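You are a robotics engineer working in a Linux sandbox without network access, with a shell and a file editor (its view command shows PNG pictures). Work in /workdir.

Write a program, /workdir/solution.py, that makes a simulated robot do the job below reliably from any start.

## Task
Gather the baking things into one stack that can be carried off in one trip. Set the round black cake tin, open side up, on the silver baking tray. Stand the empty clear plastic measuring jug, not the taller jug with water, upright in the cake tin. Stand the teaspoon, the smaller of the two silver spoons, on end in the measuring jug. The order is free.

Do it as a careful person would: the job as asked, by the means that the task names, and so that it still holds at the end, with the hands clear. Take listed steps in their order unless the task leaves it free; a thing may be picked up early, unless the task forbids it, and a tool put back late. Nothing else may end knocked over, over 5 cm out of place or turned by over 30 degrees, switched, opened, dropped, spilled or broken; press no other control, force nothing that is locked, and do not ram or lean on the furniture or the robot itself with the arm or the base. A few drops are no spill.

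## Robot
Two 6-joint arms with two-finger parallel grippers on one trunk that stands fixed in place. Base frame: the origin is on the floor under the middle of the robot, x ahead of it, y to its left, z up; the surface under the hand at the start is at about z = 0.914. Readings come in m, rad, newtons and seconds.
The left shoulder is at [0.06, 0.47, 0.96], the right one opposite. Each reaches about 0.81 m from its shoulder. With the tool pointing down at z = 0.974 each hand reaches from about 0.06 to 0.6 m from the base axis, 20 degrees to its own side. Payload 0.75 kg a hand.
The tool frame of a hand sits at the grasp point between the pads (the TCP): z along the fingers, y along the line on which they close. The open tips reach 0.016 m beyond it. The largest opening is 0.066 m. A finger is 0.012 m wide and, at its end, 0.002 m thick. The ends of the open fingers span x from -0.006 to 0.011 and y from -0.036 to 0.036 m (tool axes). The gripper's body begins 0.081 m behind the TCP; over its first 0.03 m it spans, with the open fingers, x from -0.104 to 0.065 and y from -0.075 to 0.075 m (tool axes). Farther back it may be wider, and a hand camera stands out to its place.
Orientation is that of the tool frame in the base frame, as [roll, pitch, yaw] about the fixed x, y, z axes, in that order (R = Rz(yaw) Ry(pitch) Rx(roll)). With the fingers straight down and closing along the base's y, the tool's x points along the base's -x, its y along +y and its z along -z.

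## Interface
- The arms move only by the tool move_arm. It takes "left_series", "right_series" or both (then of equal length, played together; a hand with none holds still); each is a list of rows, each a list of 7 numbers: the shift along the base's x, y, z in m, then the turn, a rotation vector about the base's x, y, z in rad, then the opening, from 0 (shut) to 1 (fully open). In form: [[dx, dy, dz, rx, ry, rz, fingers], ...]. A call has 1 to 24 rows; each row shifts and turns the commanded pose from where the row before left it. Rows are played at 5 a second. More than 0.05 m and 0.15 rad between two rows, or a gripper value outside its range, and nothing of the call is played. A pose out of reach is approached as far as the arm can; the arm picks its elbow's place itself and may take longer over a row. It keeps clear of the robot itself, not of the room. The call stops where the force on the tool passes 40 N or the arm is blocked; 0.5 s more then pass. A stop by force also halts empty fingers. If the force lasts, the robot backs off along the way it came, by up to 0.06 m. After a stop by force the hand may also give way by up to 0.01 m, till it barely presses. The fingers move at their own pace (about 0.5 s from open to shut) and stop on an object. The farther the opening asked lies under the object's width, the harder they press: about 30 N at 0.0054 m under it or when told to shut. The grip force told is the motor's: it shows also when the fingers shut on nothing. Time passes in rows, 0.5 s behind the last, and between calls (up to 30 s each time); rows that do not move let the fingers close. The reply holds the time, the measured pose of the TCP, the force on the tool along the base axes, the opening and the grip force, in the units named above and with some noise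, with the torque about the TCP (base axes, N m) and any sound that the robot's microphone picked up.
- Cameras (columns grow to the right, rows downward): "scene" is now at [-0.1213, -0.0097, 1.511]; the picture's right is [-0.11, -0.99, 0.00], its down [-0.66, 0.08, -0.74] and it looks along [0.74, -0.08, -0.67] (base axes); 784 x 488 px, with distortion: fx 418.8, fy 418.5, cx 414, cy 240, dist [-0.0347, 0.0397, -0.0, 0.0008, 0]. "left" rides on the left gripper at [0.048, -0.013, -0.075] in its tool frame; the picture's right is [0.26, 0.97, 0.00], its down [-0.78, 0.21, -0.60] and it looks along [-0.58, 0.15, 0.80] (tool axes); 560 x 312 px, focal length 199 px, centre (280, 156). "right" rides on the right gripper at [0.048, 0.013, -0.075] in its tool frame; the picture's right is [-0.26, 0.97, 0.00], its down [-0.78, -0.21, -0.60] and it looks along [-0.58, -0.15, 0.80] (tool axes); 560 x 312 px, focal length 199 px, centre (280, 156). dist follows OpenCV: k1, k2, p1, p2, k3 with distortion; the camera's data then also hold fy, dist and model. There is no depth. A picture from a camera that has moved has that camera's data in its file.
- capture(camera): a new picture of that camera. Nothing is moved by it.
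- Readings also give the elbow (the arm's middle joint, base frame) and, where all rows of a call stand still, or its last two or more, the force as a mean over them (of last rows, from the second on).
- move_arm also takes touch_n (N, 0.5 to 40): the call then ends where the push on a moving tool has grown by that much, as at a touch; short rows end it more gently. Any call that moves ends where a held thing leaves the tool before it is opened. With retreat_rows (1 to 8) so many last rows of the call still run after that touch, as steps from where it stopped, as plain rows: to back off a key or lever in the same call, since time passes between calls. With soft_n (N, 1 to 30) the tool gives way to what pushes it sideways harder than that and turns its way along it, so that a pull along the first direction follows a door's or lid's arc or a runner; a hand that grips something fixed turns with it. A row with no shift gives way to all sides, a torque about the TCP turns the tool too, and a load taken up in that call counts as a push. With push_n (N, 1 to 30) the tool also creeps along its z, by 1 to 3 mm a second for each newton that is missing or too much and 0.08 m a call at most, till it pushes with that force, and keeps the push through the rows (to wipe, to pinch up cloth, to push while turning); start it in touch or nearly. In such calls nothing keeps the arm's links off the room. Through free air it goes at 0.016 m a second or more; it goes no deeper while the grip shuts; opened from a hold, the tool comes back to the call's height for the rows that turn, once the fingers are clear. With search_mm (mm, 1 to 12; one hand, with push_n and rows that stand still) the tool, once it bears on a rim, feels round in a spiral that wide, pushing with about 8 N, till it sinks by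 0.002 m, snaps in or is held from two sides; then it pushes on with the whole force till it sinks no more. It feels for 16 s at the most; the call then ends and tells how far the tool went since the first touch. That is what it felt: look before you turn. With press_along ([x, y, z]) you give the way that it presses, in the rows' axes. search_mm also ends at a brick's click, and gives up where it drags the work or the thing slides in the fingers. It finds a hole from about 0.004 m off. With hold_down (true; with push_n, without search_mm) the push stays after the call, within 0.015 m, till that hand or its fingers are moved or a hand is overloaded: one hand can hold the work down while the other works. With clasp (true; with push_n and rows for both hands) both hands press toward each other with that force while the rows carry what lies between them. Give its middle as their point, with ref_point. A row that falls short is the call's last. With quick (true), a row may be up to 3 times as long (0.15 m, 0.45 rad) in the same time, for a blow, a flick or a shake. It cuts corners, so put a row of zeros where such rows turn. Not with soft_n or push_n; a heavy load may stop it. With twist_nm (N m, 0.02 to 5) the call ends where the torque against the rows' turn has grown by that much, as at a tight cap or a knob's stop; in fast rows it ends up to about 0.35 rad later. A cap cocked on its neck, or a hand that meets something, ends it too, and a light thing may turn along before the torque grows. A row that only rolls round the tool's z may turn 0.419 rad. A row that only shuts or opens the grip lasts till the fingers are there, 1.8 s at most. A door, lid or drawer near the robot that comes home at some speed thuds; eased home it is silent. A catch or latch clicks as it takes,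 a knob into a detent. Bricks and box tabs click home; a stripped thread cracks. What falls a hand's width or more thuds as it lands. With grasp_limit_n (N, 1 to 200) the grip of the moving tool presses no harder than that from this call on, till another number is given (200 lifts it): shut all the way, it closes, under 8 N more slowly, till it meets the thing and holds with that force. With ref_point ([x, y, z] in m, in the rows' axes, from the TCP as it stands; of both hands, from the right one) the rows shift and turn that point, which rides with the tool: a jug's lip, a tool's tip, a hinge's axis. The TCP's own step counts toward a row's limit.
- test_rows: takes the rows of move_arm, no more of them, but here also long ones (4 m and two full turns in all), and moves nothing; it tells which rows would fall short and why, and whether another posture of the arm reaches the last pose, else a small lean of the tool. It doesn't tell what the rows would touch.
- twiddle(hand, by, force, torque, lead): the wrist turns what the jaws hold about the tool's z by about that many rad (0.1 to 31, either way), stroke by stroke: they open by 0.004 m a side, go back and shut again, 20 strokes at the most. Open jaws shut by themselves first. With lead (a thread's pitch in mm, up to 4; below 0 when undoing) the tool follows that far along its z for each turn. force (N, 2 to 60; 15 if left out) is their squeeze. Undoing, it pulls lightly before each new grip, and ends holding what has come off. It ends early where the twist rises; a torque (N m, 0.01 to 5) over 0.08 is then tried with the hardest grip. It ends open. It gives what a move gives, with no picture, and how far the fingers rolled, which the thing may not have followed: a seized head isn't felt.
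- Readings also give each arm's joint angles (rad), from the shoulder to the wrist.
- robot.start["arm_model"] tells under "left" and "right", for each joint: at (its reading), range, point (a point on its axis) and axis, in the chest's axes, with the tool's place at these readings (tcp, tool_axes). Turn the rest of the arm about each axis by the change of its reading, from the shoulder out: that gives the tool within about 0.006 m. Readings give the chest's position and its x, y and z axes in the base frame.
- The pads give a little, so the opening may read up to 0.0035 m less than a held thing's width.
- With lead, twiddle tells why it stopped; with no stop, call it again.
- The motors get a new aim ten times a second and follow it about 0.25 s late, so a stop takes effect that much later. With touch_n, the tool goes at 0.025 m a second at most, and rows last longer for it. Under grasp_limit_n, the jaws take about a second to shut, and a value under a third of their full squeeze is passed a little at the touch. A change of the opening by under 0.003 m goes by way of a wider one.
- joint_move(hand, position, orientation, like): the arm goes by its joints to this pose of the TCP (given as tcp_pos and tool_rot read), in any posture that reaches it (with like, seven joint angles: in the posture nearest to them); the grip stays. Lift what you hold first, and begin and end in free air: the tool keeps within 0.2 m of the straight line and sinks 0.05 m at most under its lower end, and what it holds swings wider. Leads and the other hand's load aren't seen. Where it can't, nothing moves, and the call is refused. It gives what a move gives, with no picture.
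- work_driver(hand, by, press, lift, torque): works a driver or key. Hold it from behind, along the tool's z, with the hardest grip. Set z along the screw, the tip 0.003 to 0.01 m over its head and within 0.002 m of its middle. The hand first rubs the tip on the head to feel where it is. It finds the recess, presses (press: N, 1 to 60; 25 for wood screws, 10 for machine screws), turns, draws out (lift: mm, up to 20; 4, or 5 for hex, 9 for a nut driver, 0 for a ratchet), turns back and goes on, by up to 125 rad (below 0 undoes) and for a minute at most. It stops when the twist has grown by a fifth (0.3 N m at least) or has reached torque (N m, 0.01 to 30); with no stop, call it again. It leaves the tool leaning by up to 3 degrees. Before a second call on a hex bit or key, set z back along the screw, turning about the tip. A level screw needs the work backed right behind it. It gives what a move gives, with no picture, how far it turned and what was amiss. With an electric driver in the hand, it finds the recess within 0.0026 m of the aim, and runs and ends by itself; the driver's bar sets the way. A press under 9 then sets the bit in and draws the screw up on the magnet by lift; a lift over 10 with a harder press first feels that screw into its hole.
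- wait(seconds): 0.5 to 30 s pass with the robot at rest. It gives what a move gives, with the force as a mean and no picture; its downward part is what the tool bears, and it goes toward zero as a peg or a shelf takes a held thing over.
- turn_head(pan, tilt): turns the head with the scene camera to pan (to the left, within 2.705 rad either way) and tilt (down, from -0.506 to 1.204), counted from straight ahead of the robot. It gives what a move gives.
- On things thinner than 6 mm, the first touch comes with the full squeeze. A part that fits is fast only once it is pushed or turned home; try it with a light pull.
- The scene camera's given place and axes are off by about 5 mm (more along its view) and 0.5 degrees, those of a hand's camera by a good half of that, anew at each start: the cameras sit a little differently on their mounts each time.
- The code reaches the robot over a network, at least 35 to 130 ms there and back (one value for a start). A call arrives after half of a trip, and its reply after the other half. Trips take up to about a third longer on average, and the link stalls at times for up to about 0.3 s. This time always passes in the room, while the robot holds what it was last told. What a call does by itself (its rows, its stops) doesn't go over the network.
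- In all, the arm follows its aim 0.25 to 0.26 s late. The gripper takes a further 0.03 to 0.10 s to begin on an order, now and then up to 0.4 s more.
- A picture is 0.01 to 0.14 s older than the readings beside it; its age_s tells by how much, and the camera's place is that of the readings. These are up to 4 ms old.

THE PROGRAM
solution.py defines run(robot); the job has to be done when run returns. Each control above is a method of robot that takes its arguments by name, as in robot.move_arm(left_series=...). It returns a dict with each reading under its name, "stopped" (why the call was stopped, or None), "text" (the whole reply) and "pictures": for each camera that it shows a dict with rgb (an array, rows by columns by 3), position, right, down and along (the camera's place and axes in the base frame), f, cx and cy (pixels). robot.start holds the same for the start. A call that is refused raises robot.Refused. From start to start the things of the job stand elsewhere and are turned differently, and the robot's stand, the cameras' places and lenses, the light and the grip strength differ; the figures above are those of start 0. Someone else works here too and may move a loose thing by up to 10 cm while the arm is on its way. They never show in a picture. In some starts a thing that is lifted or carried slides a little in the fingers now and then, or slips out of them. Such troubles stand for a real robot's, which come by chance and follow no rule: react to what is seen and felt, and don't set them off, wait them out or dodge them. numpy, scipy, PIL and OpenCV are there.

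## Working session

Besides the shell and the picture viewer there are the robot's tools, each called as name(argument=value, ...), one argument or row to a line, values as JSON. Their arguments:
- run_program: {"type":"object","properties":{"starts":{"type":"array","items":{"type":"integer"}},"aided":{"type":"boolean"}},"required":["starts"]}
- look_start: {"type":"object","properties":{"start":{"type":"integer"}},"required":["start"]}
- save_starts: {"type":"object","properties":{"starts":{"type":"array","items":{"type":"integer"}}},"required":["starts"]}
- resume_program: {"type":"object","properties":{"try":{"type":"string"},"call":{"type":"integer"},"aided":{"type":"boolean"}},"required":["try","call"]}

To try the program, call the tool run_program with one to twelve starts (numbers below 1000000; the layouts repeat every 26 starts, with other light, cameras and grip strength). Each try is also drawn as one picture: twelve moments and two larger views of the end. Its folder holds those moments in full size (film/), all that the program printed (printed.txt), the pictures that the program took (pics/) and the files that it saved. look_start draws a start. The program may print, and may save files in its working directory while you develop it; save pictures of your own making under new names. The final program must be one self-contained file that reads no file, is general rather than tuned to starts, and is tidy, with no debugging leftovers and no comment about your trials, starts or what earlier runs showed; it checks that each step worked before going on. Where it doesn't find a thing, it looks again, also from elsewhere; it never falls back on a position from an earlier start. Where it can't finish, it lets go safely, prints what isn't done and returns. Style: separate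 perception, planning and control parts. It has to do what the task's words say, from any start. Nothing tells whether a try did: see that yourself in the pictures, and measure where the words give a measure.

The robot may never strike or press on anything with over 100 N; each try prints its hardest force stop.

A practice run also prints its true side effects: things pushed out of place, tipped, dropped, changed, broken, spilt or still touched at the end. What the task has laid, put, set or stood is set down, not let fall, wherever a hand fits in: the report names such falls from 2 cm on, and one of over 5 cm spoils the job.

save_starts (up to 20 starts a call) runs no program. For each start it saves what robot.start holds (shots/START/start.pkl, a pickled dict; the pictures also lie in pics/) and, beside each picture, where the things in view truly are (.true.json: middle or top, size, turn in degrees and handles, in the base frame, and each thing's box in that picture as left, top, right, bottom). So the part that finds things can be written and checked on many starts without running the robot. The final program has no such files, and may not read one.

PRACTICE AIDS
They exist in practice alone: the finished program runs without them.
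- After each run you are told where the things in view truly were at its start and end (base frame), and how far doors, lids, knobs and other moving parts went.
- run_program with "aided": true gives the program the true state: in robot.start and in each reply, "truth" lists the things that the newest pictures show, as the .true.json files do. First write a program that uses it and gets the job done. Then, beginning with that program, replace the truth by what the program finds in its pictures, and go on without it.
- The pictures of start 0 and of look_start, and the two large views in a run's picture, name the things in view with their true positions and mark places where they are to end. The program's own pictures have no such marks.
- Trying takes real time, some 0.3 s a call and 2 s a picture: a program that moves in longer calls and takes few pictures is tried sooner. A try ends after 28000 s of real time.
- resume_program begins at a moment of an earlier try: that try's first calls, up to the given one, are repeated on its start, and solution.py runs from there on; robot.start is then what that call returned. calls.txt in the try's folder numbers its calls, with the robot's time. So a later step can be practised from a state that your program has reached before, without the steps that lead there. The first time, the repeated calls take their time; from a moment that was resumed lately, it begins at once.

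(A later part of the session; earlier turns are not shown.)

View /workdir/dev/v.png

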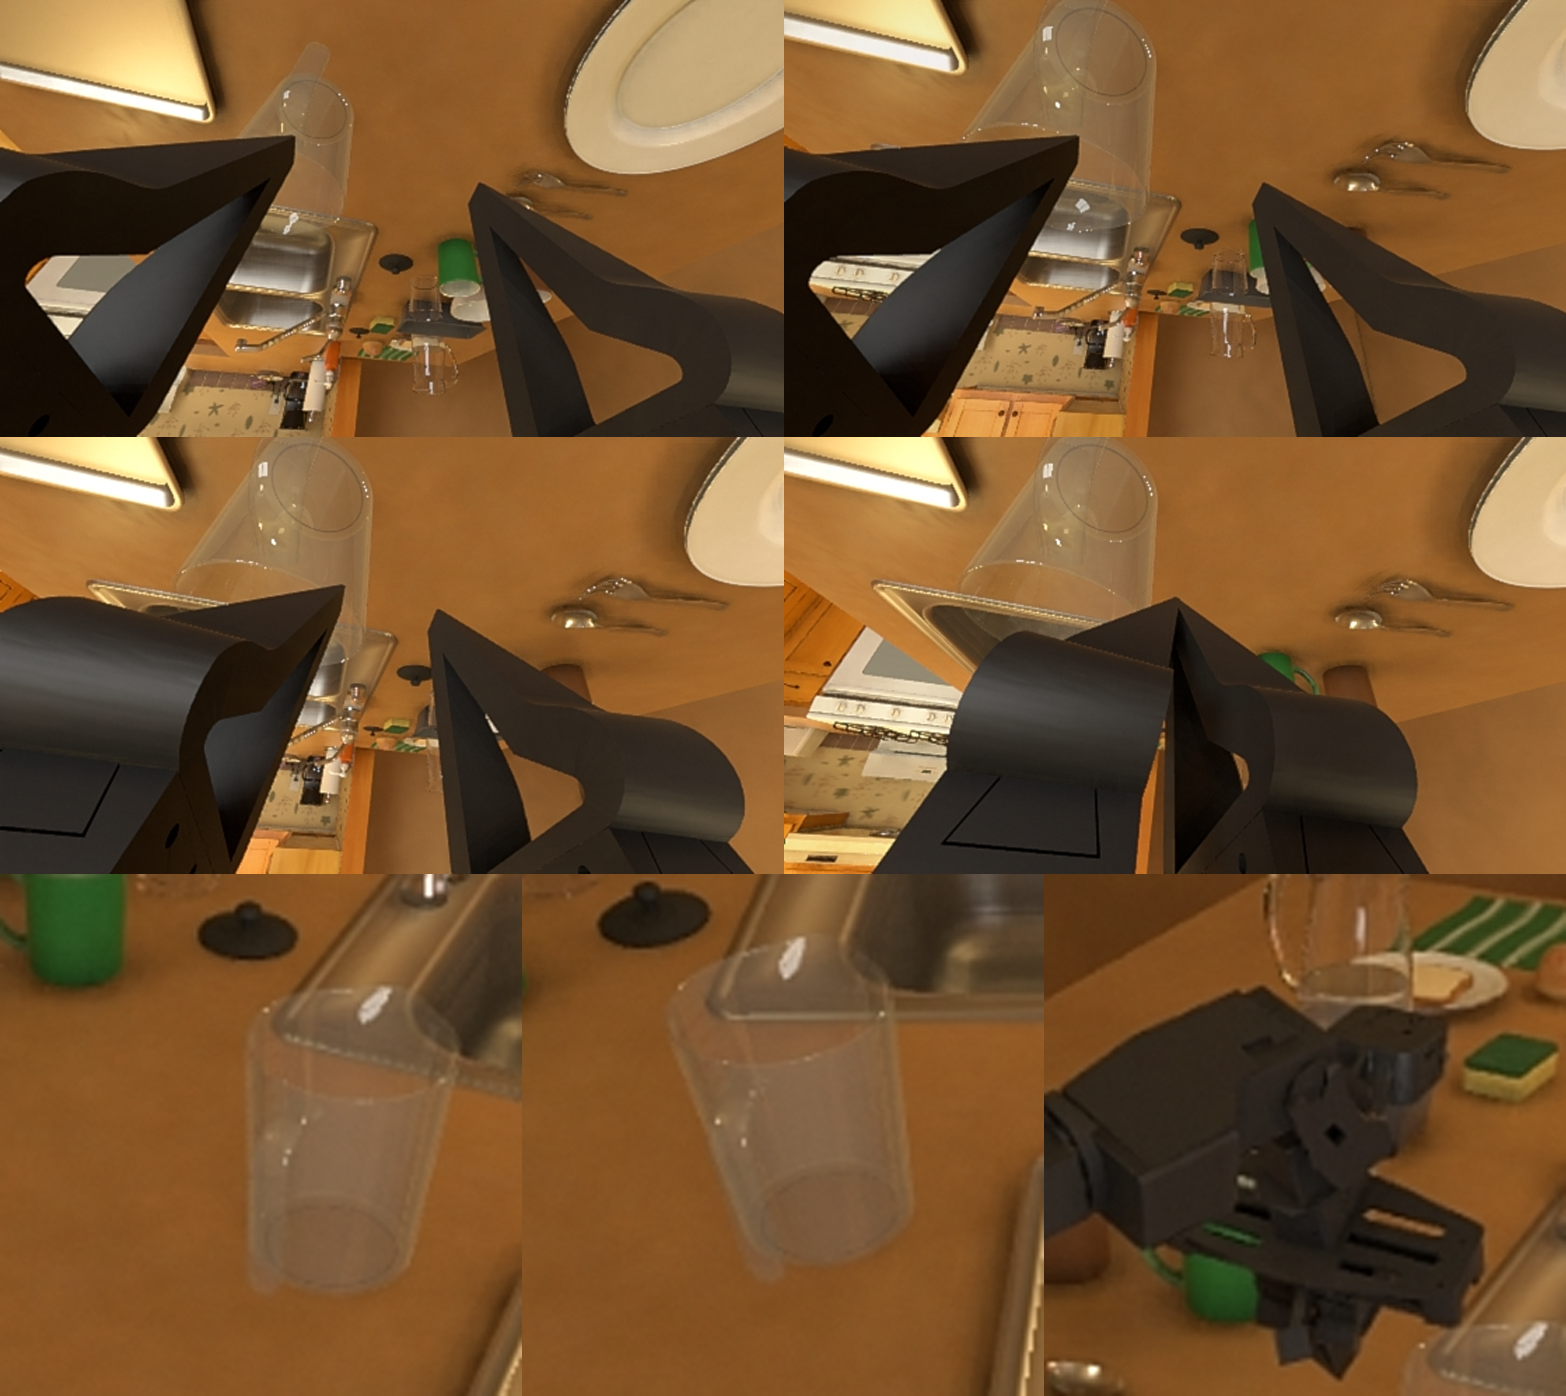

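```bash
cd /workdir; mkdir -p src; cat > src/a_base.py <<'E'
import numpy as np
import cv2
from scipy import ndimage
from scipy.spatial.transform import Rotation

COUNTER_Z = 0.914
UP = np.array([0.0, 0.0, 1.0])
MAX_OPENING = 0.066


def turn(rotvec):
    return Rotation.from_rotvec(rotvec).as_matrix()


def rotvec_of(matrix):
    return Rotation.from_matrix(matrix).as_rotvec()


def unit(v):
    return v / np.linalg.norm(v, axis=-1, keepdims=True)


def wrap(angle):
    return (angle + np.pi) % (2 * np.pi) - np.pi


def level(angle):
    """Horizontal unit vector(s) at a bearing."""
    return np.stack([np.cos(angle), np.sin(angle), np.zeros_like(angle, dtype=float)], -1)


def bearing(v):
    return np.arctan2(v[1], v[0])


def tool_axes(heading, lean=0.0, bank=0.0):
    """Tool pointing down, its camera looking toward heading; lean swings the fingers that way,
    bank swings them to the left of it."""
    down = np.diag([-1.0, 1.0, -1.0])
    return turn([0, 0, heading]) @ turn([bank, 0, 0]) @ turn([0, -lean, 0]) @ down


class Kinematics:
    """Closed-form model of one arm: swivel, upper arm, forearm and a three-joint wrist."""

    def __init__(self, start, side):
        model = start["arm_model"][side]
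        points = np.array(model["point"])
        self.shoulder = points[1] + np.array(start["chest position"])
        self.upper = np.linalg.norm(points[3] - points[1])
        self.fore = np.linalg.norm(points[5] - points[3])
        self.hand = np.linalg.norm(np.array(model["tcp"]) - points[5])
        self.bend_limit = model["range"][5][1]
        self.roll_limit = model["range"][6][1]

    def stretch(self, position, axes):
        return np.linalg.norm(position - self.hand * axes[:, 2] - self.shoulder)

    @staticmethod
    def forearm_axes(swivel, slope):
        return turn([0, 0, swivel]) @ turn([0, np.pi / 2 - slope, 0])

    def posture(self, position, axes):
        """Swivel, slopes of upper arm and forearm, and the wrist's twist, bend and roll."""
        wrist = position - self.hand * axes[:, 2] - self.shoulder
        span = np.linalg.norm(wrist)
        rise = np.arcsin(wrist[2] / span)
        a, b = self.upper, self.fore
        upper = rise + np.arccos(np.clip((a * a + span * span - b * b) / (2 * a * span), -1, 1))
        fore = rise - np.arccos(np.clip((b * b + span * span - a * a) / (2 * b * span), -1, 1))
        m = self.forearm_axes(bearing(wrist), fore).T @ axes
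        return np.array([bearing(wrist), upper, fore, np.arctan2(m[1, 2], m[0, 2]),
                         np.arccos(np.clip(m[2, 2], -1, 1)), np.arctan2(m[2, 1], -m[2, 0])])

    def pose(self, posture):
        swivel, upper, fore, twist, bend, roll = posture
        axes = self.forearm_axes(swivel, fore) @ turn([0, 0, twist]) @ turn([0, bend, 0]) @ turn([0, 0, roll])
        out = self.upper * np.cos(upper) + self.fore * np.cos(fore)
        up = self.upper * np.sin(upper) + self.fore * np.sin(fore)
        return self.shoulder + out * level(swivel) + up * UP + self.hand * axes[:, 2], axes


class Arm:
    def __init__(self, robot, side):
        self.robot, self.side = robot, side
        self.kin = Kinematics(robot.start, side)
        self.opening = 1.0
        self.read(robot.start)

    def read(self, reply):
        self.reply = reply
        self.position = np.array(reply[self.side + "_tcp_pos"])
        self.axes = Rotation.from_euler("xyz", reply[self.side + "_tool_rot"]).as_matrix()
        self.force = np.array(reply[self.side + "_contact_force"])
        self.width = reply[self.side + "_grip_width"]

    def play(self, rows, **options):
        for i in range(0, len(rows), 24):
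            reply = self.robot.move_arm(**{self.side + "_series": rows[i:i + 24]}, **options)
            self.read(reply)
            if reply["stopped"]:
                return reply["stopped"]
        return None

    def follow(self, poses, step=0.035, spin=0.13, **options):
        rows, (p0, r0) = [], (self.position, self.axes)
        for p, r in poses:
            shift, twist = p - p0, rotvec_of(r @ r0.T)
            n = max(1, int(np.ceil(max(np.linalg.norm(shift) / step, np.linalg.norm(twist) / spin))))
            rows += [[*map(float, shift / n), *map(float, twist / n), self.opening]] * n
            p0, r0 = p, r
        return self.play(rows, **options)

    def go(self, position, axes=None, **options):
        return self.follow([(np.array(position), self.axes if axes is None else axes)], **options)

    def swing(self, position, axes):
        a, b = self.kin.posture(self.position, self.axes), self.kin.posture(np.array(position), axes)
        fine = [self.kin.pose(a + (b - a) * s) for s in np.linspace(0, 1, 21)]
        n = max(max(np.linalg.norm(q[0] - p[0]) / 0.04, np.linalg.norm(rotvec_of(q[1] @ p[1].T)) / 0.135) for p, q in zip(fine, fine[1:]))
        n = int(np.ceil(n * 20)) + 1
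        return self.follow([self.kin.pose(a + (b - a) * s) for s in np.linspace(0, 1, n + 1)[1:]], step=0.048, spin=0.148)

    def grip(self, opening, **options):
        self.opening = float(opening)
        return self.play([[0, 0, 0, 0, 0, 0, self.opening]], **options)
E
cat > src/x1.py <<'E'

import pickle
def run(robot):
    log=[]
    L,R=Arm(robot,'left'),Arm(robot,'right')
    def snap(cam,arm,tag):
        r=robot.capture(camera=cam)
        log.append(dict(tag=tag,cam=cam,pic=r['pictures'][cam],p=arm.position,R=arm.axes,w=arm.width,truth=r.get('truth'),q=arm.reply[arm.side+'_joint angles']))
        print(len(log)-1,tag,cam,arm.position,np.round(arm.kin.posture(arm.position,arm.axes),2),arm.reply[arm.side+'_joint angles'],arm.reply['stopped'])
    T={t['name']:t for t in robot.start['truth'] if 'centre' in t}
    jb=[np.array(t['top']) for t in robot.start['truth'] if 'top' in t][0]
    robot.turn_head(pan=0.3,tilt=0.6)
    cam=np.array([-0.12,0.02,1.52])
    P=np.array([0.2,0.05,1.27]); v=unit(P+[-0.03,0.09,0]-cam)
    z=unit(np.cross(v,UP)); 
    x=np.cross(v,z); A=np.stack([x,v,z],1)
    if A[2,0]>0: A=A@np.diag([-1,-1,1.])
    print(L.kin.posture(P,A))
    L.swing(P,A); snap('scene',L,'side')
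    B=A@turn([0,0,np.pi/2])
    L.swing(P,B); snap('scene',L,'front')
    L.grip(0); snap('scene',L,'frontshut'); L.grip(1)
    L.swing([0.3,0.45,1.2],tool_axes(0))
    sp=np.array(T['teaspoon']['centre']); yaw=np.radians(T['teaspoon']['yaw'])
    for h,lean,dz,back in [(yaw,-0.55,0.10,0.04),(yaw,-0.55,0.03,0.04),(yaw+np.pi/2,-0.5,0.04,0.03),(yaw+np.pi/2,0.5,0.03,0.02)]:
        L.swing(sp+[0,0,0.13],tool_axes(h,lean))
        L.go(sp+[0,0,dz]-back*level(h),tool_axes(h,lean)); snap('left',L,'spoon')
        L.go(sp+[0,0,0.13])
    L.swing([0.35,0.35,1.2],tool_axes(0))
    for h,lean,dz,back in [(-0.4,0.0,0.24,0.08),(-0.4,0.2,0.22,0.03),(-1.3,0.3,0.2,0.06),(-1.5,0.7,0.18,0.08),(-0.4,0.6,0.2,0.08),(0.8,0.4,0.2,0.08)]:
        L.swing(jb+[0,0,dz]-back*level(h),tool_axes(h,lean)); snap('left',L,'jug')
    L.swing([0.25,0.55,1.2],tool_axes(0))
    tin=np.array(T['cake tin']['centre'])
    for h,lean,dz,back in [(0.3,-0.2,0.18,0.0),(0.3,0.2,0.15,0.06),(1.5,0.0,0.12,0.0)]:
        R.swing(tin+[0,0,dz]-back*level(h),tool_axes(h,lean)); snap('right',R,'tin')
    for h,lean,dz in [(0.9,0.3,0.15),(0.9,0.5,0.08)]:
        R.swing(tin+[0,0,dz]+0.1*level(h+np.pi/2),tool_axes(h,lean)); snap('right',R,'tin')
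    pickle.dump(log,open('log.pkl','wb'))
E
cat src/a_base.py src/x1.py > solution.py
```

```text
(no output)
```

run_program(
  starts=[0],
  aided=true,
)

```text
start 0: the program ran to its end; ended at 65 s after 49 calls; force stops 0; side effects: none; picture: runs/004_start0/film.png
truly, at the start (base frame, m): cake tin middle [0.423, -0.349, 0.951], turned 146.0 degrees; baking tray middle [0.45, 0.0, 0.923], turned 0.0 degrees; measuring jug middle [0.586, 0.253, 0.986], turned 174.0 degrees; teaspoon middle [0.304, 0.337, 0.921], turned -96.0 degrees; measuring jug top [0.601, 0.252, 0.918], turned 174.0 degrees
truly, at the end (base frame, m): cake tin middle [0.423, -0.349, 0.951], turned 146.0 degrees; baking tray middle [0.45, 0.0, 0.923], turned 0.0 degrees; measuring jug middle [0.586, 0.253, 0.986], turned 174.0 degrees; teaspoon middle [0.304, 0.337, 0.921], turned -96.0 degrees; measuring jug top [0.601, 0.252, 0.918], turned 174.0 degrees; dinner plate middle [0.43, 0.645, 0.933], turned -73.0 degrees; dinner plate middle [0.43, 0.645, 0.926], turned -90.0 degrees
[-1.30627036  1.75582762  0.03136129  1.33148331  0.13158508 -2.00211988]
0 side scene [0.2006 0.0449 1.2656] [-1.31  1.74  0.02  1.34  0.13 -2.01] [1.306, -0.363, 0.0, 1.915, -1.335, 0.126, 2.002] None
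1 front scene [0.2005 0.0497 1.2621] [-1.28  1.76  0.03  0.75  0.11  0.15] [1.281, -0.379, 0.0, 1.916, -0.756, 0.108, -0.145] None
2 frontshut scene [0.201  0.0501 1.2625] [-1.28  1.76  0.04  0.76  0.11  0.13] [1.281, -0.38, 0.0, 1.915, -0.771, 0.11, -0.127] None
3 spoon left [0.3095 0.3739 1.0154] [-0.7   1.48 -0.27  0.45  1.65  0.94] [0.698, -0.108, 0.0, 1.951, -0.452, 1.648, -0.942] None
4 spoon left [0.3093 0.3724 0.9567] [-0.7   1.44 -0.47  0.45  1.43  0.84] [0.698, -0.061, 0.0, 2.098, -0.449, 1.431, -0.84] None
5 spoon left [0.2779 0.3403 0.9642] [-0.42  1.35 -0.41 -0.15  1.64 -0.3 ] [0.419, 0.024, 0.0, 1.953, 0.15, 1.641, 0.3] None
6 spoon left [0.2827 0.3405 0.9558] [-0.76  1.92 -0.4   0.43  0.78 -0.9 ] [0.756, -0.548, 0.0, 2.524, -0.431, 0.78, 0.902] None
7 jug left [0.479  0.2996 1.1624] [-0.38  0.83  0.62 -0.01  2.18 -0.08] [0.384, 0.541, 0.0, 0.405, 0.007, 2.178, 0.08] None
8 jug left [0.5456 0.2741 1.1206] [-0.38  0.69  0.57 -0.01  1.96  0.02] [0.38, 0.675, 0.0, 0.333, 0.009, 1.953, -0.021] None
9 jug left [0.5704 0.3145 1.1018] [-0.19  0.62  0.54 -0.3   1.97  0.96] [0.194, 0.749, 0.0, 0.284, 0.297, 1.962, -0.962] None
10 jug left [0.5985 0.3319 1.0838] [-0.02  0.6   0.35 -0.72  1.81  1.25] [0.017, 0.777, 0.0, 0.44, 0.721, 1.806, -1.25] None
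11 jug left [0.5281 0.2812 1.1217] [-0.39  1.24  0.14  0.03  1.13  0.03] [0.393, 0.136, 0.0, 1.3, -0.026, 1.134, -0.031] None
12 jug left [0.5269 0.2217 1.1157] [-0.64  0.65  0.53  0.45  1.95 -1.07] [0.641, 0.726, 0.0, 0.312, -0.445, 1.953, 1.063] None
13 tin right [ 0.4215 -0.3512  1.1301] [0.32 1.11 0.31 0.   2.08 0.02] [0.316, 0.26, 0.0, 1.0, 0.003, 2.082, 0.016] None
14 tin right [ 0.3705 -0.3636  1.0966] [ 0.33  1.59  0.09 -0.01  1.48  0.03] [0.333, -0.215, 0.0, 1.693, -0.005, 1.485, 0.028] None
15 tin right [ 0.418  -0.3496  1.0746] [ 0.31  1.31  0.06  0.03  1.63 -1.18] [0.311, 0.059, 0.0, 1.45, 0.028, 1.628, -1.178] None
16 tin right [ 0.3493 -0.2881  1.096 ] [ 0.5   1.6   0.07  0.11  1.39 -0.42] [0.496, -0.222, 0.0, 1.717, 0.113, 1.395, -0.421] None
17 tin right [ 0.3418 -0.2853  1.0338] [ 0.46  1.72 -0.18  0.24  0.95 -0.52] [0.464, -0.351, 0.0, 2.098, 0.241, 0.953, -0.522] None
```

```bash
cd /workdir; cat > dev/util.py <<'E'
import cv2,numpy as np,pickle,glob,sys,json
def sheet(ims,cols,path='dev/v.png',size=None):
    if size: ims=[cv2.resize(i,size,interpolation=cv2.INTER_AREA if size[0]<i.shape[1] else cv2.INTER_CUBIC) for i in ims]
    ims=list(ims)
    while len(ims)%cols: ims.append(np.zeros_like(ims[0]))
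    g=np.vstack([np.hstack(ims[i:i+cols]) for i in range(0,len(ims),cols)])
    cv2.imwrite(path,g[:,:,::-1] if g.ndim==3 else g)
def lab(im,t):
    im=np.ascontiguousarray(im).copy(); cv2.putText(im,str(t),(4,16),0,0.55,(255,255,0),1,cv2.LINE_AA); return im
E
python3 -c "
from dev.util import *
L=pickle.load(open('runs/004_start0/log.pkl','rb'))
sheet([lab(l['pic']['rgb'],i) for i,l in enumerate(L) if i>2],3)
sheet([lab(l['pic']['rgb'][:400,130:650],i) for i,l in enumerate(L) if i<3],3,'dev/w.png')
"
```

```text
(no output)
```

View /workdir/dev/v.png

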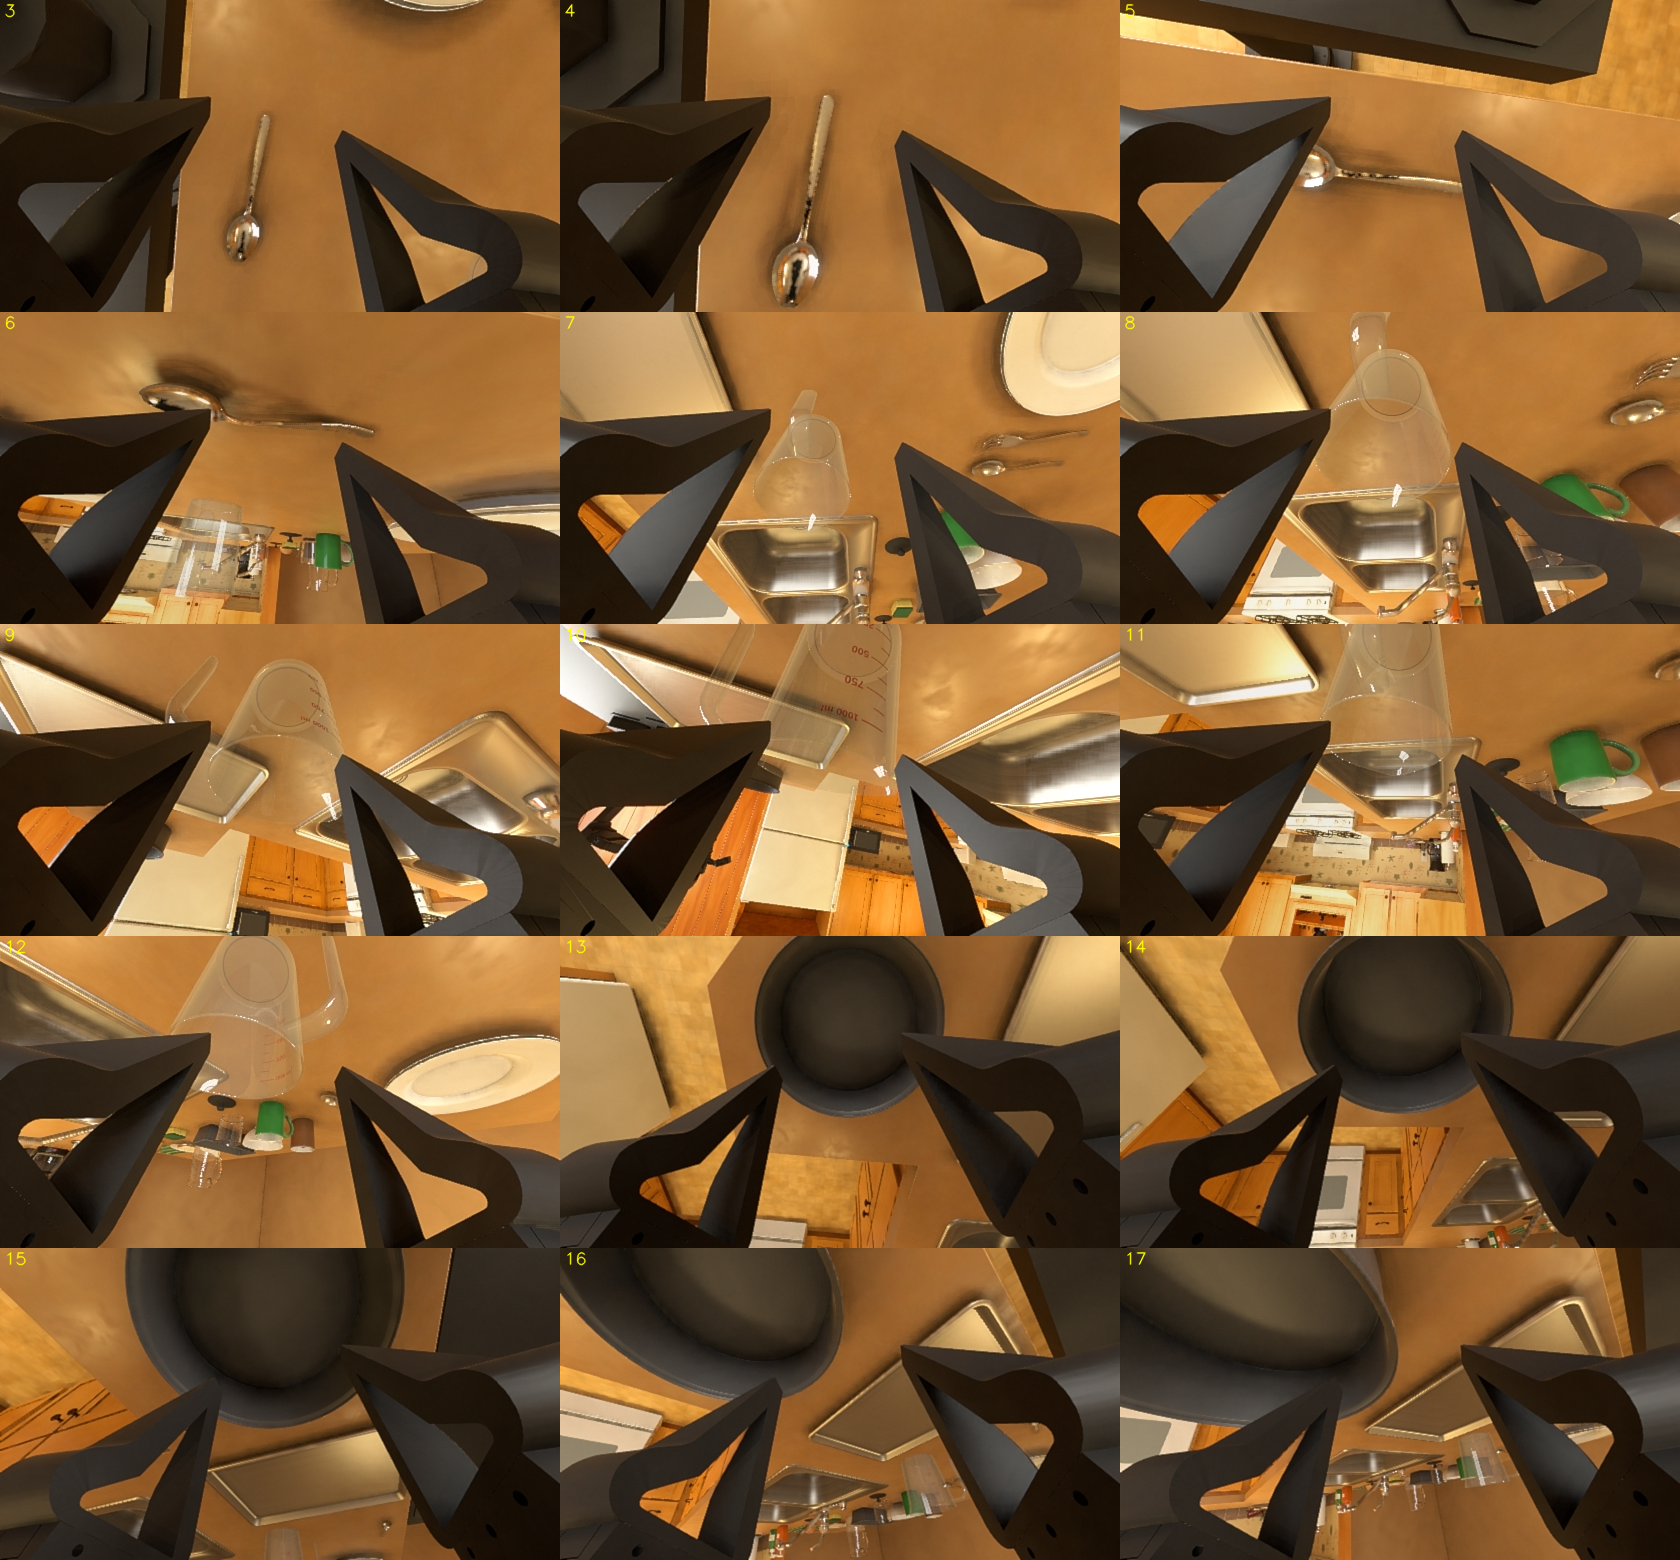

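View /workdir/dev/w.png

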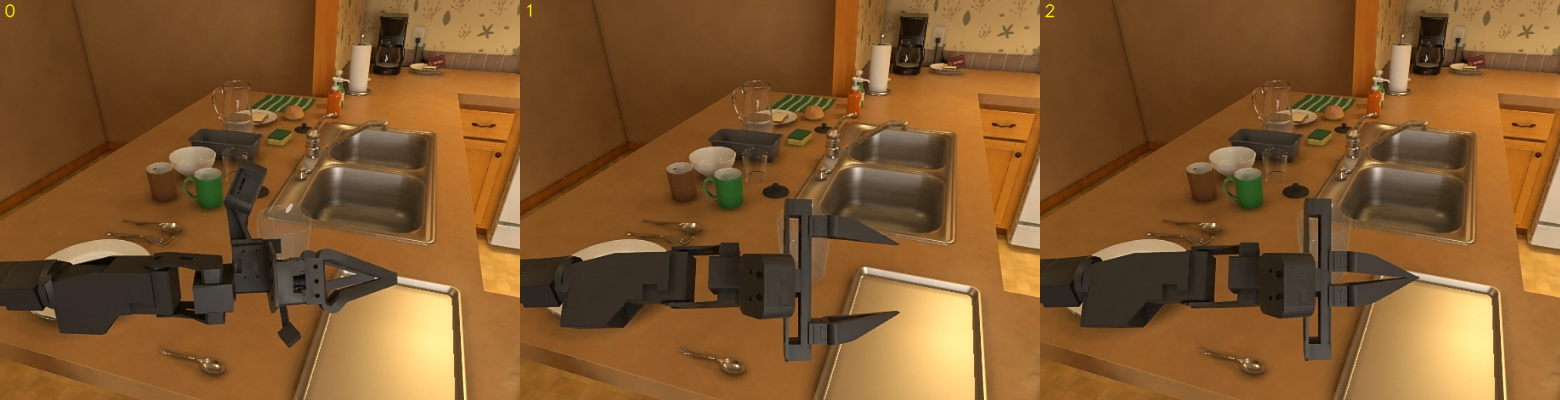

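```bash
cd /workdir; cat > src/b_view.py <<'E'


class View:
    """A picture with its camera model."""

    def __init__(self, picture):
        self.rgb = np.asarray(picture["rgb"])
        self.position = np.array(picture["position"], float)
        u, _, vt = np.linalg.svd(np.stack([picture["right"], picture["down"], picture["along"]], 1))
        self.axes = u @ vt
        self.focal = np.array([picture["f"], picture.get("fy", picture["f"])], float)
        self.centre = np.array([picture["cx"], picture["cy"]], float) - 0.5
        self.dist = np.array(picture.get("dist", np.zeros(5)), float)
        self.usable = np.ones(self.rgb.shape[:2], bool)

    def distort(self, xy):
        k1, k2, p1, p2, k3 = self.dist
        x, y = xy[..., 0], xy[..., 1]
        r2 = np.minimum(x * x + y * y, 3.0)
        radial = 1 + r2 * (k1 + r2 * (k2 + r2 * k3))
        return np.stack([x * radial + 2 * p1 * x * y + p2 * (r2 + 2 * x * x),
                         y * radial + 2 * p2 * x * y + p1 * (r2 + 2 * y * y)], -1)

    def project(self, points):
        local = (np.asarray(points) - self.position) @ self.axes
        return self.distort(local[..., :2] / np.maximum(local[..., 2:], 1e-3)) * self.focal + self.centre

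    def rays(self, pixels):
        seen = (np.asarray(pixels, float) - self.centre) / self.focal
        xy = seen.copy()
        for _ in range(12):
            xy += 0.7 * (seen - self.distort(xy))
        return unit(np.concatenate([xy, np.ones_like(xy[..., :1])], -1) @ self.axes.T)

    def on_level(self, pixels, z):
        rays = self.rays(pixels)
        return self.position + rays * ((z - self.position[2]) / np.minimum(rays[..., 2:], -1e-3))
E
cat > dev/t1.py <<'E'
from dev.util import *
exec(open('src/a_base.py').read()+open('src/b_view.py').read())
L=pickle.load(open('runs/004_start0/log.pkl','rb'))
ims=[]
for i,ax,off in [(0,0,0.0),(0,0,-0.036),(1,1,0),(2,1,0)]:
    l=L[i]; v=View(l['pic'])
    a,z=np.meshgrid(np.linspace(-0.13,0.09,441),np.linspace(-0.2,0.04,481),indexing='ij')
    P=np.zeros(a.shape+(3,)); P[...,ax]=a; P[...,2]=z
    s=np.sign((v.position-l['p'])@l['R'][:,1-ax]); P[...,1-ax]=abs(off)*s
    px=v.project(l['p']+P@l['R'].T).astype(np.float32)
    im=cv2.remap(v.rgb,px[...,0],px[...,1],cv2.INTER_CUBIC); im=(255*(im/255.)**0.6).astype(np.uint8)
    for k in range(-12,9,2): y=int((k/100+0.13)*2000); im[y,::4]=(0,255,0); cv2.putText(im,str(k),(0,y),0,0.4,(255,255,0))
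    for k in range(-20,4,2): x=int((k/100+0.2)*2000); im[::4,x]=(0,255,0); cv2.putText(im,str(k),(x,10),0,0.4,(255,255,0))
    ims.append(im)
sheet(ims,2)
E
python3 -m dev.t1
```

```text
(no output)
```

View /workdir/dev/v.png

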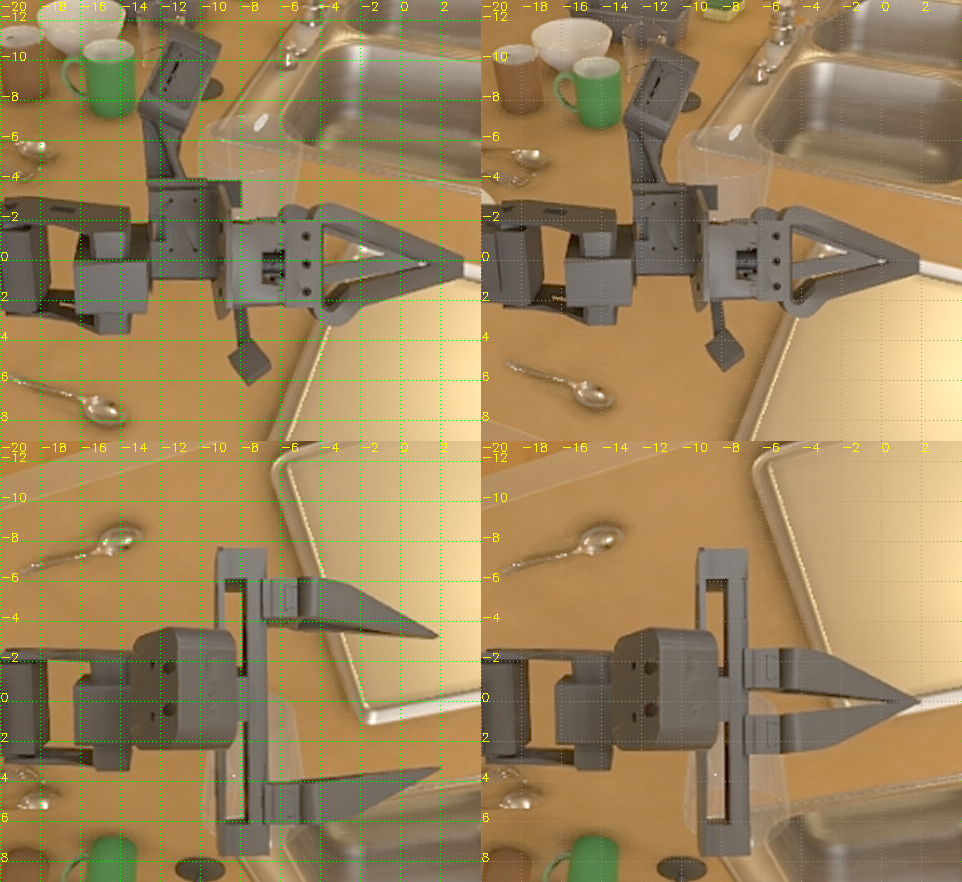

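```bash
cd /workdir; cat > src/x2.py <<'E'

import pickle
def run(robot):
    log=[]
    L,R=Arm(robot,'left'),Arm(robot,'right')
    def snap(cam,arm,tag):
        r=robot.capture(camera=cam)
        log.append(dict(tag=tag,cam=cam,pic=r['pictures'][cam],p=arm.position,R=arm.axes,w=arm.width,truth=r.get('truth'),q=arm.reply[arm.side+'_joint angles']))
    def show(arm,tag,name):
        t=[t for t in arm.reply['truth'] if t['name']==name and 'centre' in t]
        print(tag,arm.position,arm.force,arm.width,arm.reply[arm.side+'_gripper_force'],arm.reply['stopped'],[(x['centre'],x['yaw'],x['tilt'],x['foot_top_z']) for x in t])
    T={t['name']:t for t in robot.start['truth'] if 'centre' in t}
    jb=[np.array(t['top']) for t in robot.start['truth'] if 'top' in t][0]
    L.swing([0.25,0.55,1.2],tool_axes(0))
    robot.turn_head(pan=0.0,tilt=0.75)
    snap('scene',L,'all')
    for lean,z in [(0.0,0.955),(0.6,0.965),(0.6,0.982)]:
        tin=[np.array(t['centre']) for t in R.reply['truth'] if t['name']=='cake tin'][0]
        h=0.6
        g=tin+0.102*level(h+np.pi/2); g[2]=z; A=tool_axes(h,lean)
        R.swing(g+[0,0,0.08],A); R.go(g,A,step=0.02); R.go(g,A); show(R,'at','cake tin')
        R.grip(0); show(R,'shut','cake tin')
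        for k in range(3):
            R.go(R.position+[0,0,0.02],A,step=0.01); show(R,'lift','cake tin')
        R.read(robot.wait(seconds=3)); show(R,'wait','cake tin'); snap('right',R,'held'); snap('scene',R,'held')
        R.go(g-[0,0,0.02],A,step=0.005,touch_n=8); show(R,'down','cake tin')
        R.grip(0.7); show(R,'open','cake tin'); R.go(g+[0,0,0.08],A)
    for lean,z in [(0.7,1.04),(0.7,1.052)]:
        jb=[np.array(t['top']) for t in L.reply['truth'] if 'top' in t][0]
        h=-0.4
        g=jb+0.056*level(h+np.pi/2); g[2]=z; A=tool_axes(h,lean,-0.1)
        L.swing(g+[0,0,0.08],A); L.go(g,A,step=0.02); L.go(g,A); show(L,'at','measuring jug'); snap('left',L,'at')
        L.grip(0); show(L,'shut','measuring jug')
        for k in range(2):
            L.go(L.position+[0,0,0.02],A,step=0.01); show(L,'lift','measuring jug')
        L.read(robot.wait(seconds=3)); show(L,'wait','measuring jug'); snap('left',L,'held'); snap('scene',L,'held')
        L.go(g-[0,0,0.02],A,step=0.005,touch_n=5); show(L,'down','measuring jug')
        L.grip(0.7); show(L,'open','measuring jug'); L.go(g+[0,0,0.08],A)
    sp=np.array(T['teaspoon']['centre']); yaw=np.radians(T['teaspoon']['yaw'])
    A=tool_axes(yaw+np.pi,-0.55); g=sp-0.05*level(yaw); g[2]=COUNTER_Z+0.016; g=g-0.01*level(yaw)
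    L.swing(g+[0,0,0.15],A); snap('left',L,'sp');L.go(g+[0,0,0.04],A); snap('left',L,'sp')
    L.go(g-[0,0,0.02],A,step=0.004,touch_n=4); show(L,'touch','teaspoon'); print(L.reply['text'][:600]); snap('left',L,'sp')
    L.grip(0); show(L,'shut','teaspoon')
    L.go(L.position+[0,0,0.03],A); show(L,'lift','teaspoon'); snap('left',L,'sp')
    L.go(L.position+[0,0,0.17],A); show(L,'lift','teaspoon')
    L.swing([0.42,0.3,1.2],tool_axes(-0.4,0.8)); show(L,'turned','teaspoon'); snap('left',L,'sp'); snap('scene',L,'sp')
    pickle.dump(log,open('log.pkl','wb'))
E
cat src/a_base.py src/x2.py > solution.py
```

```text
(no output)
```

run_program(
  starts=[0],
  aided=true,
)

```text
start 0: the program ran to its end; ended at 98 s after 81 calls; force stops 0; side effects: none; picture: runs/005_start0/film.png
truly, at the start (base frame, m): cake tin middle [0.423, -0.349, 0.951], turned 146.0 degrees; baking tray middle [0.45, 0.0, 0.923], turned 0.0 degrees; measuring jug middle [0.586, 0.253, 0.986], turned 174.0 degrees; teaspoon middle [0.304, 0.337, 0.921], turned -96.0 degrees; measuring jug top [0.601, 0.252, 0.918], turned 174.0 degrees
truly, at the end (base frame, m): cake tin middle [0.397, -0.34, 0.951], turned 137.0 degrees; baking tray middle [0.45, 0.0, 0.923], turned 0.0 degrees; measuring jug middle [0.568, 0.234, 0.986], turned -176.0 degrees; teaspoon middle [0.308, 0.361, 0.921], turned -100.0 degrees; measuring jug top [0.583, 0.235, 0.918], turned -176.0 degrees; dinner plate middle [0.43, 0.645, 0.933], turned -73.0 degrees; dinner plate middle [0.43, 0.645, 0.926], turned -90.0 degrees
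5, [0.939, 1.098])]
open [0.6244 0.3012 1.0639] [14.9 -3.4  5.8] 0.0466 0.1 None [([0.575, 0.248, 0.986], 170.0, 0, [0.914, 1.059])]
at [0.612  0.2974 1.0499] [14.3 -4.3  0.8] 0.0466 0.1 None [([0.575, 0.248, 0.986], 170.0, 0, [0.914, 1.059])]
shut [0.6117 0.2974 1.0502] [10.7 -3.1 -1. ] 0.0041 29.7 None [([0.571, 0.249, 0.987], 166.0, 1, [0.913, 1.061])]
lift [0.6115 0.2977 1.0646] [-0.9  1.  -9.2] 0.0042 29.8 None [([0.571, 0.25, 1.002], 166.0, 1, [0.928, 1.075])]
lift [0.6115 0.2966 1.0848] [ -0.4   1.2 -10. ] 0.0042 30.1 None [([0.571, 0.249, 1.022], 166.0, 1, [0.948, 1.095])]
wait [0.6118 0.2964 1.0871] [ 1.8  0.  -7.5] 0.0042 30.7 None [([0.572, 0.249, 1.024], 166.0, 1, [0.95, 1.098])]
down [0.6114 0.2966 1.0856] [-8.3  2.  -5. ] 0.0042 29.9 stopped in row 2 (left hand): the force on the tool changed by as much as was asked; the commanded pose now lies on the row's line, as far along as the tool got [([0.572, 0.249, 1.023], 166.0, 1, [0.949, 1.097])]
open [0.611  0.2965 1.0855] [-9.2  1.2 -6.4] 0.0462 0.0 None [([0.568, 0.234, 0.986], -176.0, 0, [0.914, 1.059])]
touch [0.3102 0.397  0.9303] [1.2 1.5 0.6] 0.046 0.0 stopped in row 14 (left hand): the force on the tool changed by as much as was asked; the commanded pose now lies on the row's line, as far along as the tool got [([0.304, 0.337, 0.921], -96.0, 0, [0.914, 0.928])]
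clock: 89.4
left_tcp_pos: [0.3102, 0.397, 0.9303]
left_tool_rot: [-3.135, -0.557, -1.681]
left_contact_force: [1.2, 1.5, 0.6]
left_wrist_torque: [0.01, -0.36, 0.16]
left_grip_width: 0.046
left_gripper_force: 0.0
left_joint angles: [-0.124, -0.155, 0.0, 2.313, 0.592, 1.189, 1.056]
left_elbow: [0.0722, 0.4737, 1.2657]
right_tcp_pos: [0.3521, -0.2604, 1.0604]
right_tool_rot: [3.136, 0.592, -2.541]
right_contact_force: [-1.0, -0.8, 0.0]
right_wrist_torque: [0.03, -0.07, 0.05]
right_grip_width: 0.0458
right_gripper_force: 0.1
right_joint angles: [0.628, -0.358, 0.0, 2.047, -0.012, 0.862, 0.03]
righ
shut [0.3092 0.3969 0.9301] [-0.9  0.8 -0.3] 0.008 29.6 None [([0.301, 0.337, 0.921], -96.0, 2, [0.914, 0.929])]
lift [0.3072 0.3971 0.9535] [ 0.7 -0.4 -8.8] 0.008 30.6 None [([0.3, 0.338, 0.944], -96.0, 3, [0.935, 0.952])]
lift [0.3101 0.3979 1.1244] [1.2 1.5 4.4] 0.0 21.5 stopped in row 5 (left hand): the held thing left the tool; the commanded pose is now the measured one [([0.308, 0.361, 0.921], -100.0, 13, [0.911, 0.932])]
turned [0.4182 0.3009 1.1945] [-7.5  4.  -5.6] 0.0 21.2 None [([0.308, 0.361, 0.921], -100.0, 13, [0.911, 0.932])]
```

```bash
cd /workdir; head -34 runs/005_start0/printed.txt | sed 's/: the force on the tool changed.*got//'; python3 -c "
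from dev.util import *
L=pickle.load(open('runs/005_start0/log.pkl','rb'))
sheet([lab(l['pic']['rgb'],str(i)+l['tag']) for i,l in enumerate(L) if l['cam']!='scene'][:12],3,size=(480,268))
"
```

```text
at [ 0.365  -0.2642  0.9541] [0.8 1.8 7.4] 0.0661 0.1 None [([0.423, -0.349, 0.951], 146.0, 0, [0.914, 0.989])]
shut [ 0.3658 -0.2645  0.9537] [ 0.4 -0.2  6.8] 0.004 30.2 None [([0.421, -0.347, 0.951], 146.0, 0, [0.914, 0.989])]
lift [ 0.3625 -0.2659  0.9606] [-6.3 -4.1 -8.2] 0.0049 0.6 None [([0.414, -0.352, 0.951], 143.0, 0, [0.914, 0.989])]
lift [ 0.3638 -0.2649  0.9719] [  1.2   0.  -15.4] 0.004 30.5 None [([0.417, -0.35, 0.958], 144.0, 2, [0.916, 1.001])]
lift [ 0.3644 -0.2643  0.9928] [  0.9   0.4 -15.1] 0.004 29.9 None [([0.418, -0.349, 0.979], 144.0, 3, [0.935, 1.023])]
wait [ 0.3648 -0.2637  0.9946] [  4.5   2.4 -10.2] 0.004 30.1 None [([0.418, -0.348, 0.981], 144.0, 3, [0.937, 1.025])]
down [ 0.3633 -0.2637  0.9926] [-10.5  -5.5  -8. ] 0.004 30.0 stopped in row 3 (right hand) [([0.417, -0.348, 0.979], 144.0, 3, [0.934, 1.024])]
open [ 0.3642 -0.2648  0.9929] [-2.9 -2.2 -2.3] 0.0457 0.0 None [([0.417, -0.347, 0.951], 144.0, 0, [0.914, 0.989])]
at [ 0.3586 -0.2635  0.963 ] [-2.1 -3.2  5.6] 0.0457 0.1 None [([0.417, -0.347, 0.951], 144.0, 0, [0.914, 0.989])]
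shut [ 0.359  -0.2638  0.9623] [-4.4 -0.6  4.1] 0.0054 30.4 None [([0.408, -0.351, 0.952], 139.0, 0, [0.914, 0.989])]
lift [ 0.3569 -0.2648  0.9663] [  2.6  -0.6 -13.3] 0.0051 29.9 None [([0.408, -0.351, 0.954], 140.0, 2, [0.913, 0.995])]
lift [ 0.3562 -0.2643  0.9823] [  2.9   1.6 -14.4] 0.005 30.0 None [([0.407, -0.35, 0.968], 140.0, 2, [0.925, 1.011])]
lift [ 0.3561 -0.2632  1.002 ] [  3.    2.3 -15.7] 0.005 30.0 None [([0.409, -0.348, 0.988], 141.0, 2, [0.945, 1.032])]
wait [ 0.357 -0.263  1.004] [  3.8   3.5 -13.9] 0.0047 30.3 None [([0.41, -0.348, 0.99], 141.0, 3, [0.946, 1.034])]
down [ 0.3566 -0.2626  1.0037] [-2.6 -0.7 -4.6] 0.0047 30.3 stopped in row 3 (right hand) [([0.409, -0.348, 0.989], 141.0, 3, [0.944, 1.034])]
open [ 0.3566 -0.2633  1.0035] [-3.1 -4.  -3. ] 0.0464 0.1 None [([0.408, -0.346, 0.951], 141.0, 0, [0.914, 0.989])]
at [ 0.3499 -0.2601  0.9821] [0.7 0.4 7.1] 0.0464 0.0 None [([0.408, -0.346, 0.951], 141.0, 0, [0.914, 0.989])]
shut [ 0.3502 -0.2611  0.9809] [0.  0.4 8.6] 0.0058 30.3 None [([0.408, -0.345, 0.951], 141.0, 0, [0.914, 0.989])]
lift [ 0.3494 -0.2635  0.9867] [ 0.9  0.8 -9.6] 0.0054 29.8 None [([0.407, -0.346, 0.954], 141.0, 2, [0.913, 0.995])]
lift [ 0.349  -0.2635  1.0028] [  2.    2.3 -12.4] 0.0042 29.6 None [([0.402, -0.346, 0.962], 139.0, 7, [0.91, 1.014])]
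lift [ 0.3481 -0.2619  1.0198] [  1.2   3.1 -15.9] 0.0041 29.6 None [([0.399, -0.344, 0.976], 138.0, 9, [0.919, 1.033])]
wait [ 0.3485 -0.2616  1.0217] [  3.    4.1 -13.3] 0.0042 30.2 None [([0.4, -0.344, 0.978], 138.0, 9, [0.92, 1.035])]
down [ 0.3478 -0.2617  1.0192] [-3.6 -1.6 -5.7] 0.0042 29.8 stopped in row 3 (right hand) [([0.399, -0.343, 0.974], 138.0, 9, [0.916, 1.033])]
open [ 0.3485 -0.2625  1.0193] [-0.8 -2.7 -3.4] 0.0458 0.0 None [([0.397, -0.34, 0.951], 137.0, 0, [0.914, 0.989])]
at [0.6237 0.303  1.0353] [ 9.5 -1.4  5.1] 0.066 0.1 None [([0.586, 0.253, 0.986], 174.0, 0, [0.914, 1.059])]
shut [0.6233 0.3013 1.0349] [14.6 -2.1  8.4] 0.0075 30.0 None [([0.576, 0.259, 0.99], 161.0, 5, [0.91, 1.07])]
lift [0.6213 0.3013 1.0471] [-12.2   3.2  -9. ] 0.0075 29.9 None [([0.574, 0.26, 1.002], 160.0, 4, [0.924, 1.081])]
lift [0.6236 0.3023 1.0673] [-11.7   3.5  -9.2] 0.0075 29.4 None [([0.577, 0.26, 1.022], 161.0, 5, [0.943, 1.102])]
wait [0.6238 0.3021 1.0688] [-4.   2.4 -5.1] 0.0075 30.0 None [([0.578, 0.26, 1.023], 161.0, 5, [0.944, 1.103])]
down [0.6237 0.3025 1.0636] [ 0.2  2.1 -1.3] 0.0075 30.0 stopped in row 3 (left hand) [([0.577, 0.261, 1.018], 161.0, 5, [0.939, 1.098])]
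open [0.6244 0.3012 1.0639] [14.9 -3.4  5.8] 0.0466 0.1 None [([0.575, 0.248, 0.986], 170.0, 0, [0.914, 1.059])]
at [0.612  0.2974 1.0499] [14.3 -4.3  0.8] 0.0466 0.1 None [([0.575, 0.248, 0.986], 170.0, 0, [0.914, 1.059])]
shut [0.6117 0.2974 1.0502] [10.7 -3.1 -1. ] 0.0041 29.7 None [([0.571, 0.249, 0.987], 166.0, 1, [0.913, 1.061])]
lift [0.6115 0.2977 1.0646] [-0.9  1.  -9.2] 0.0042 29.8 None [([0.571, 0.25, 1.002], 166.0, 1, [0.928, 1.075])]
```

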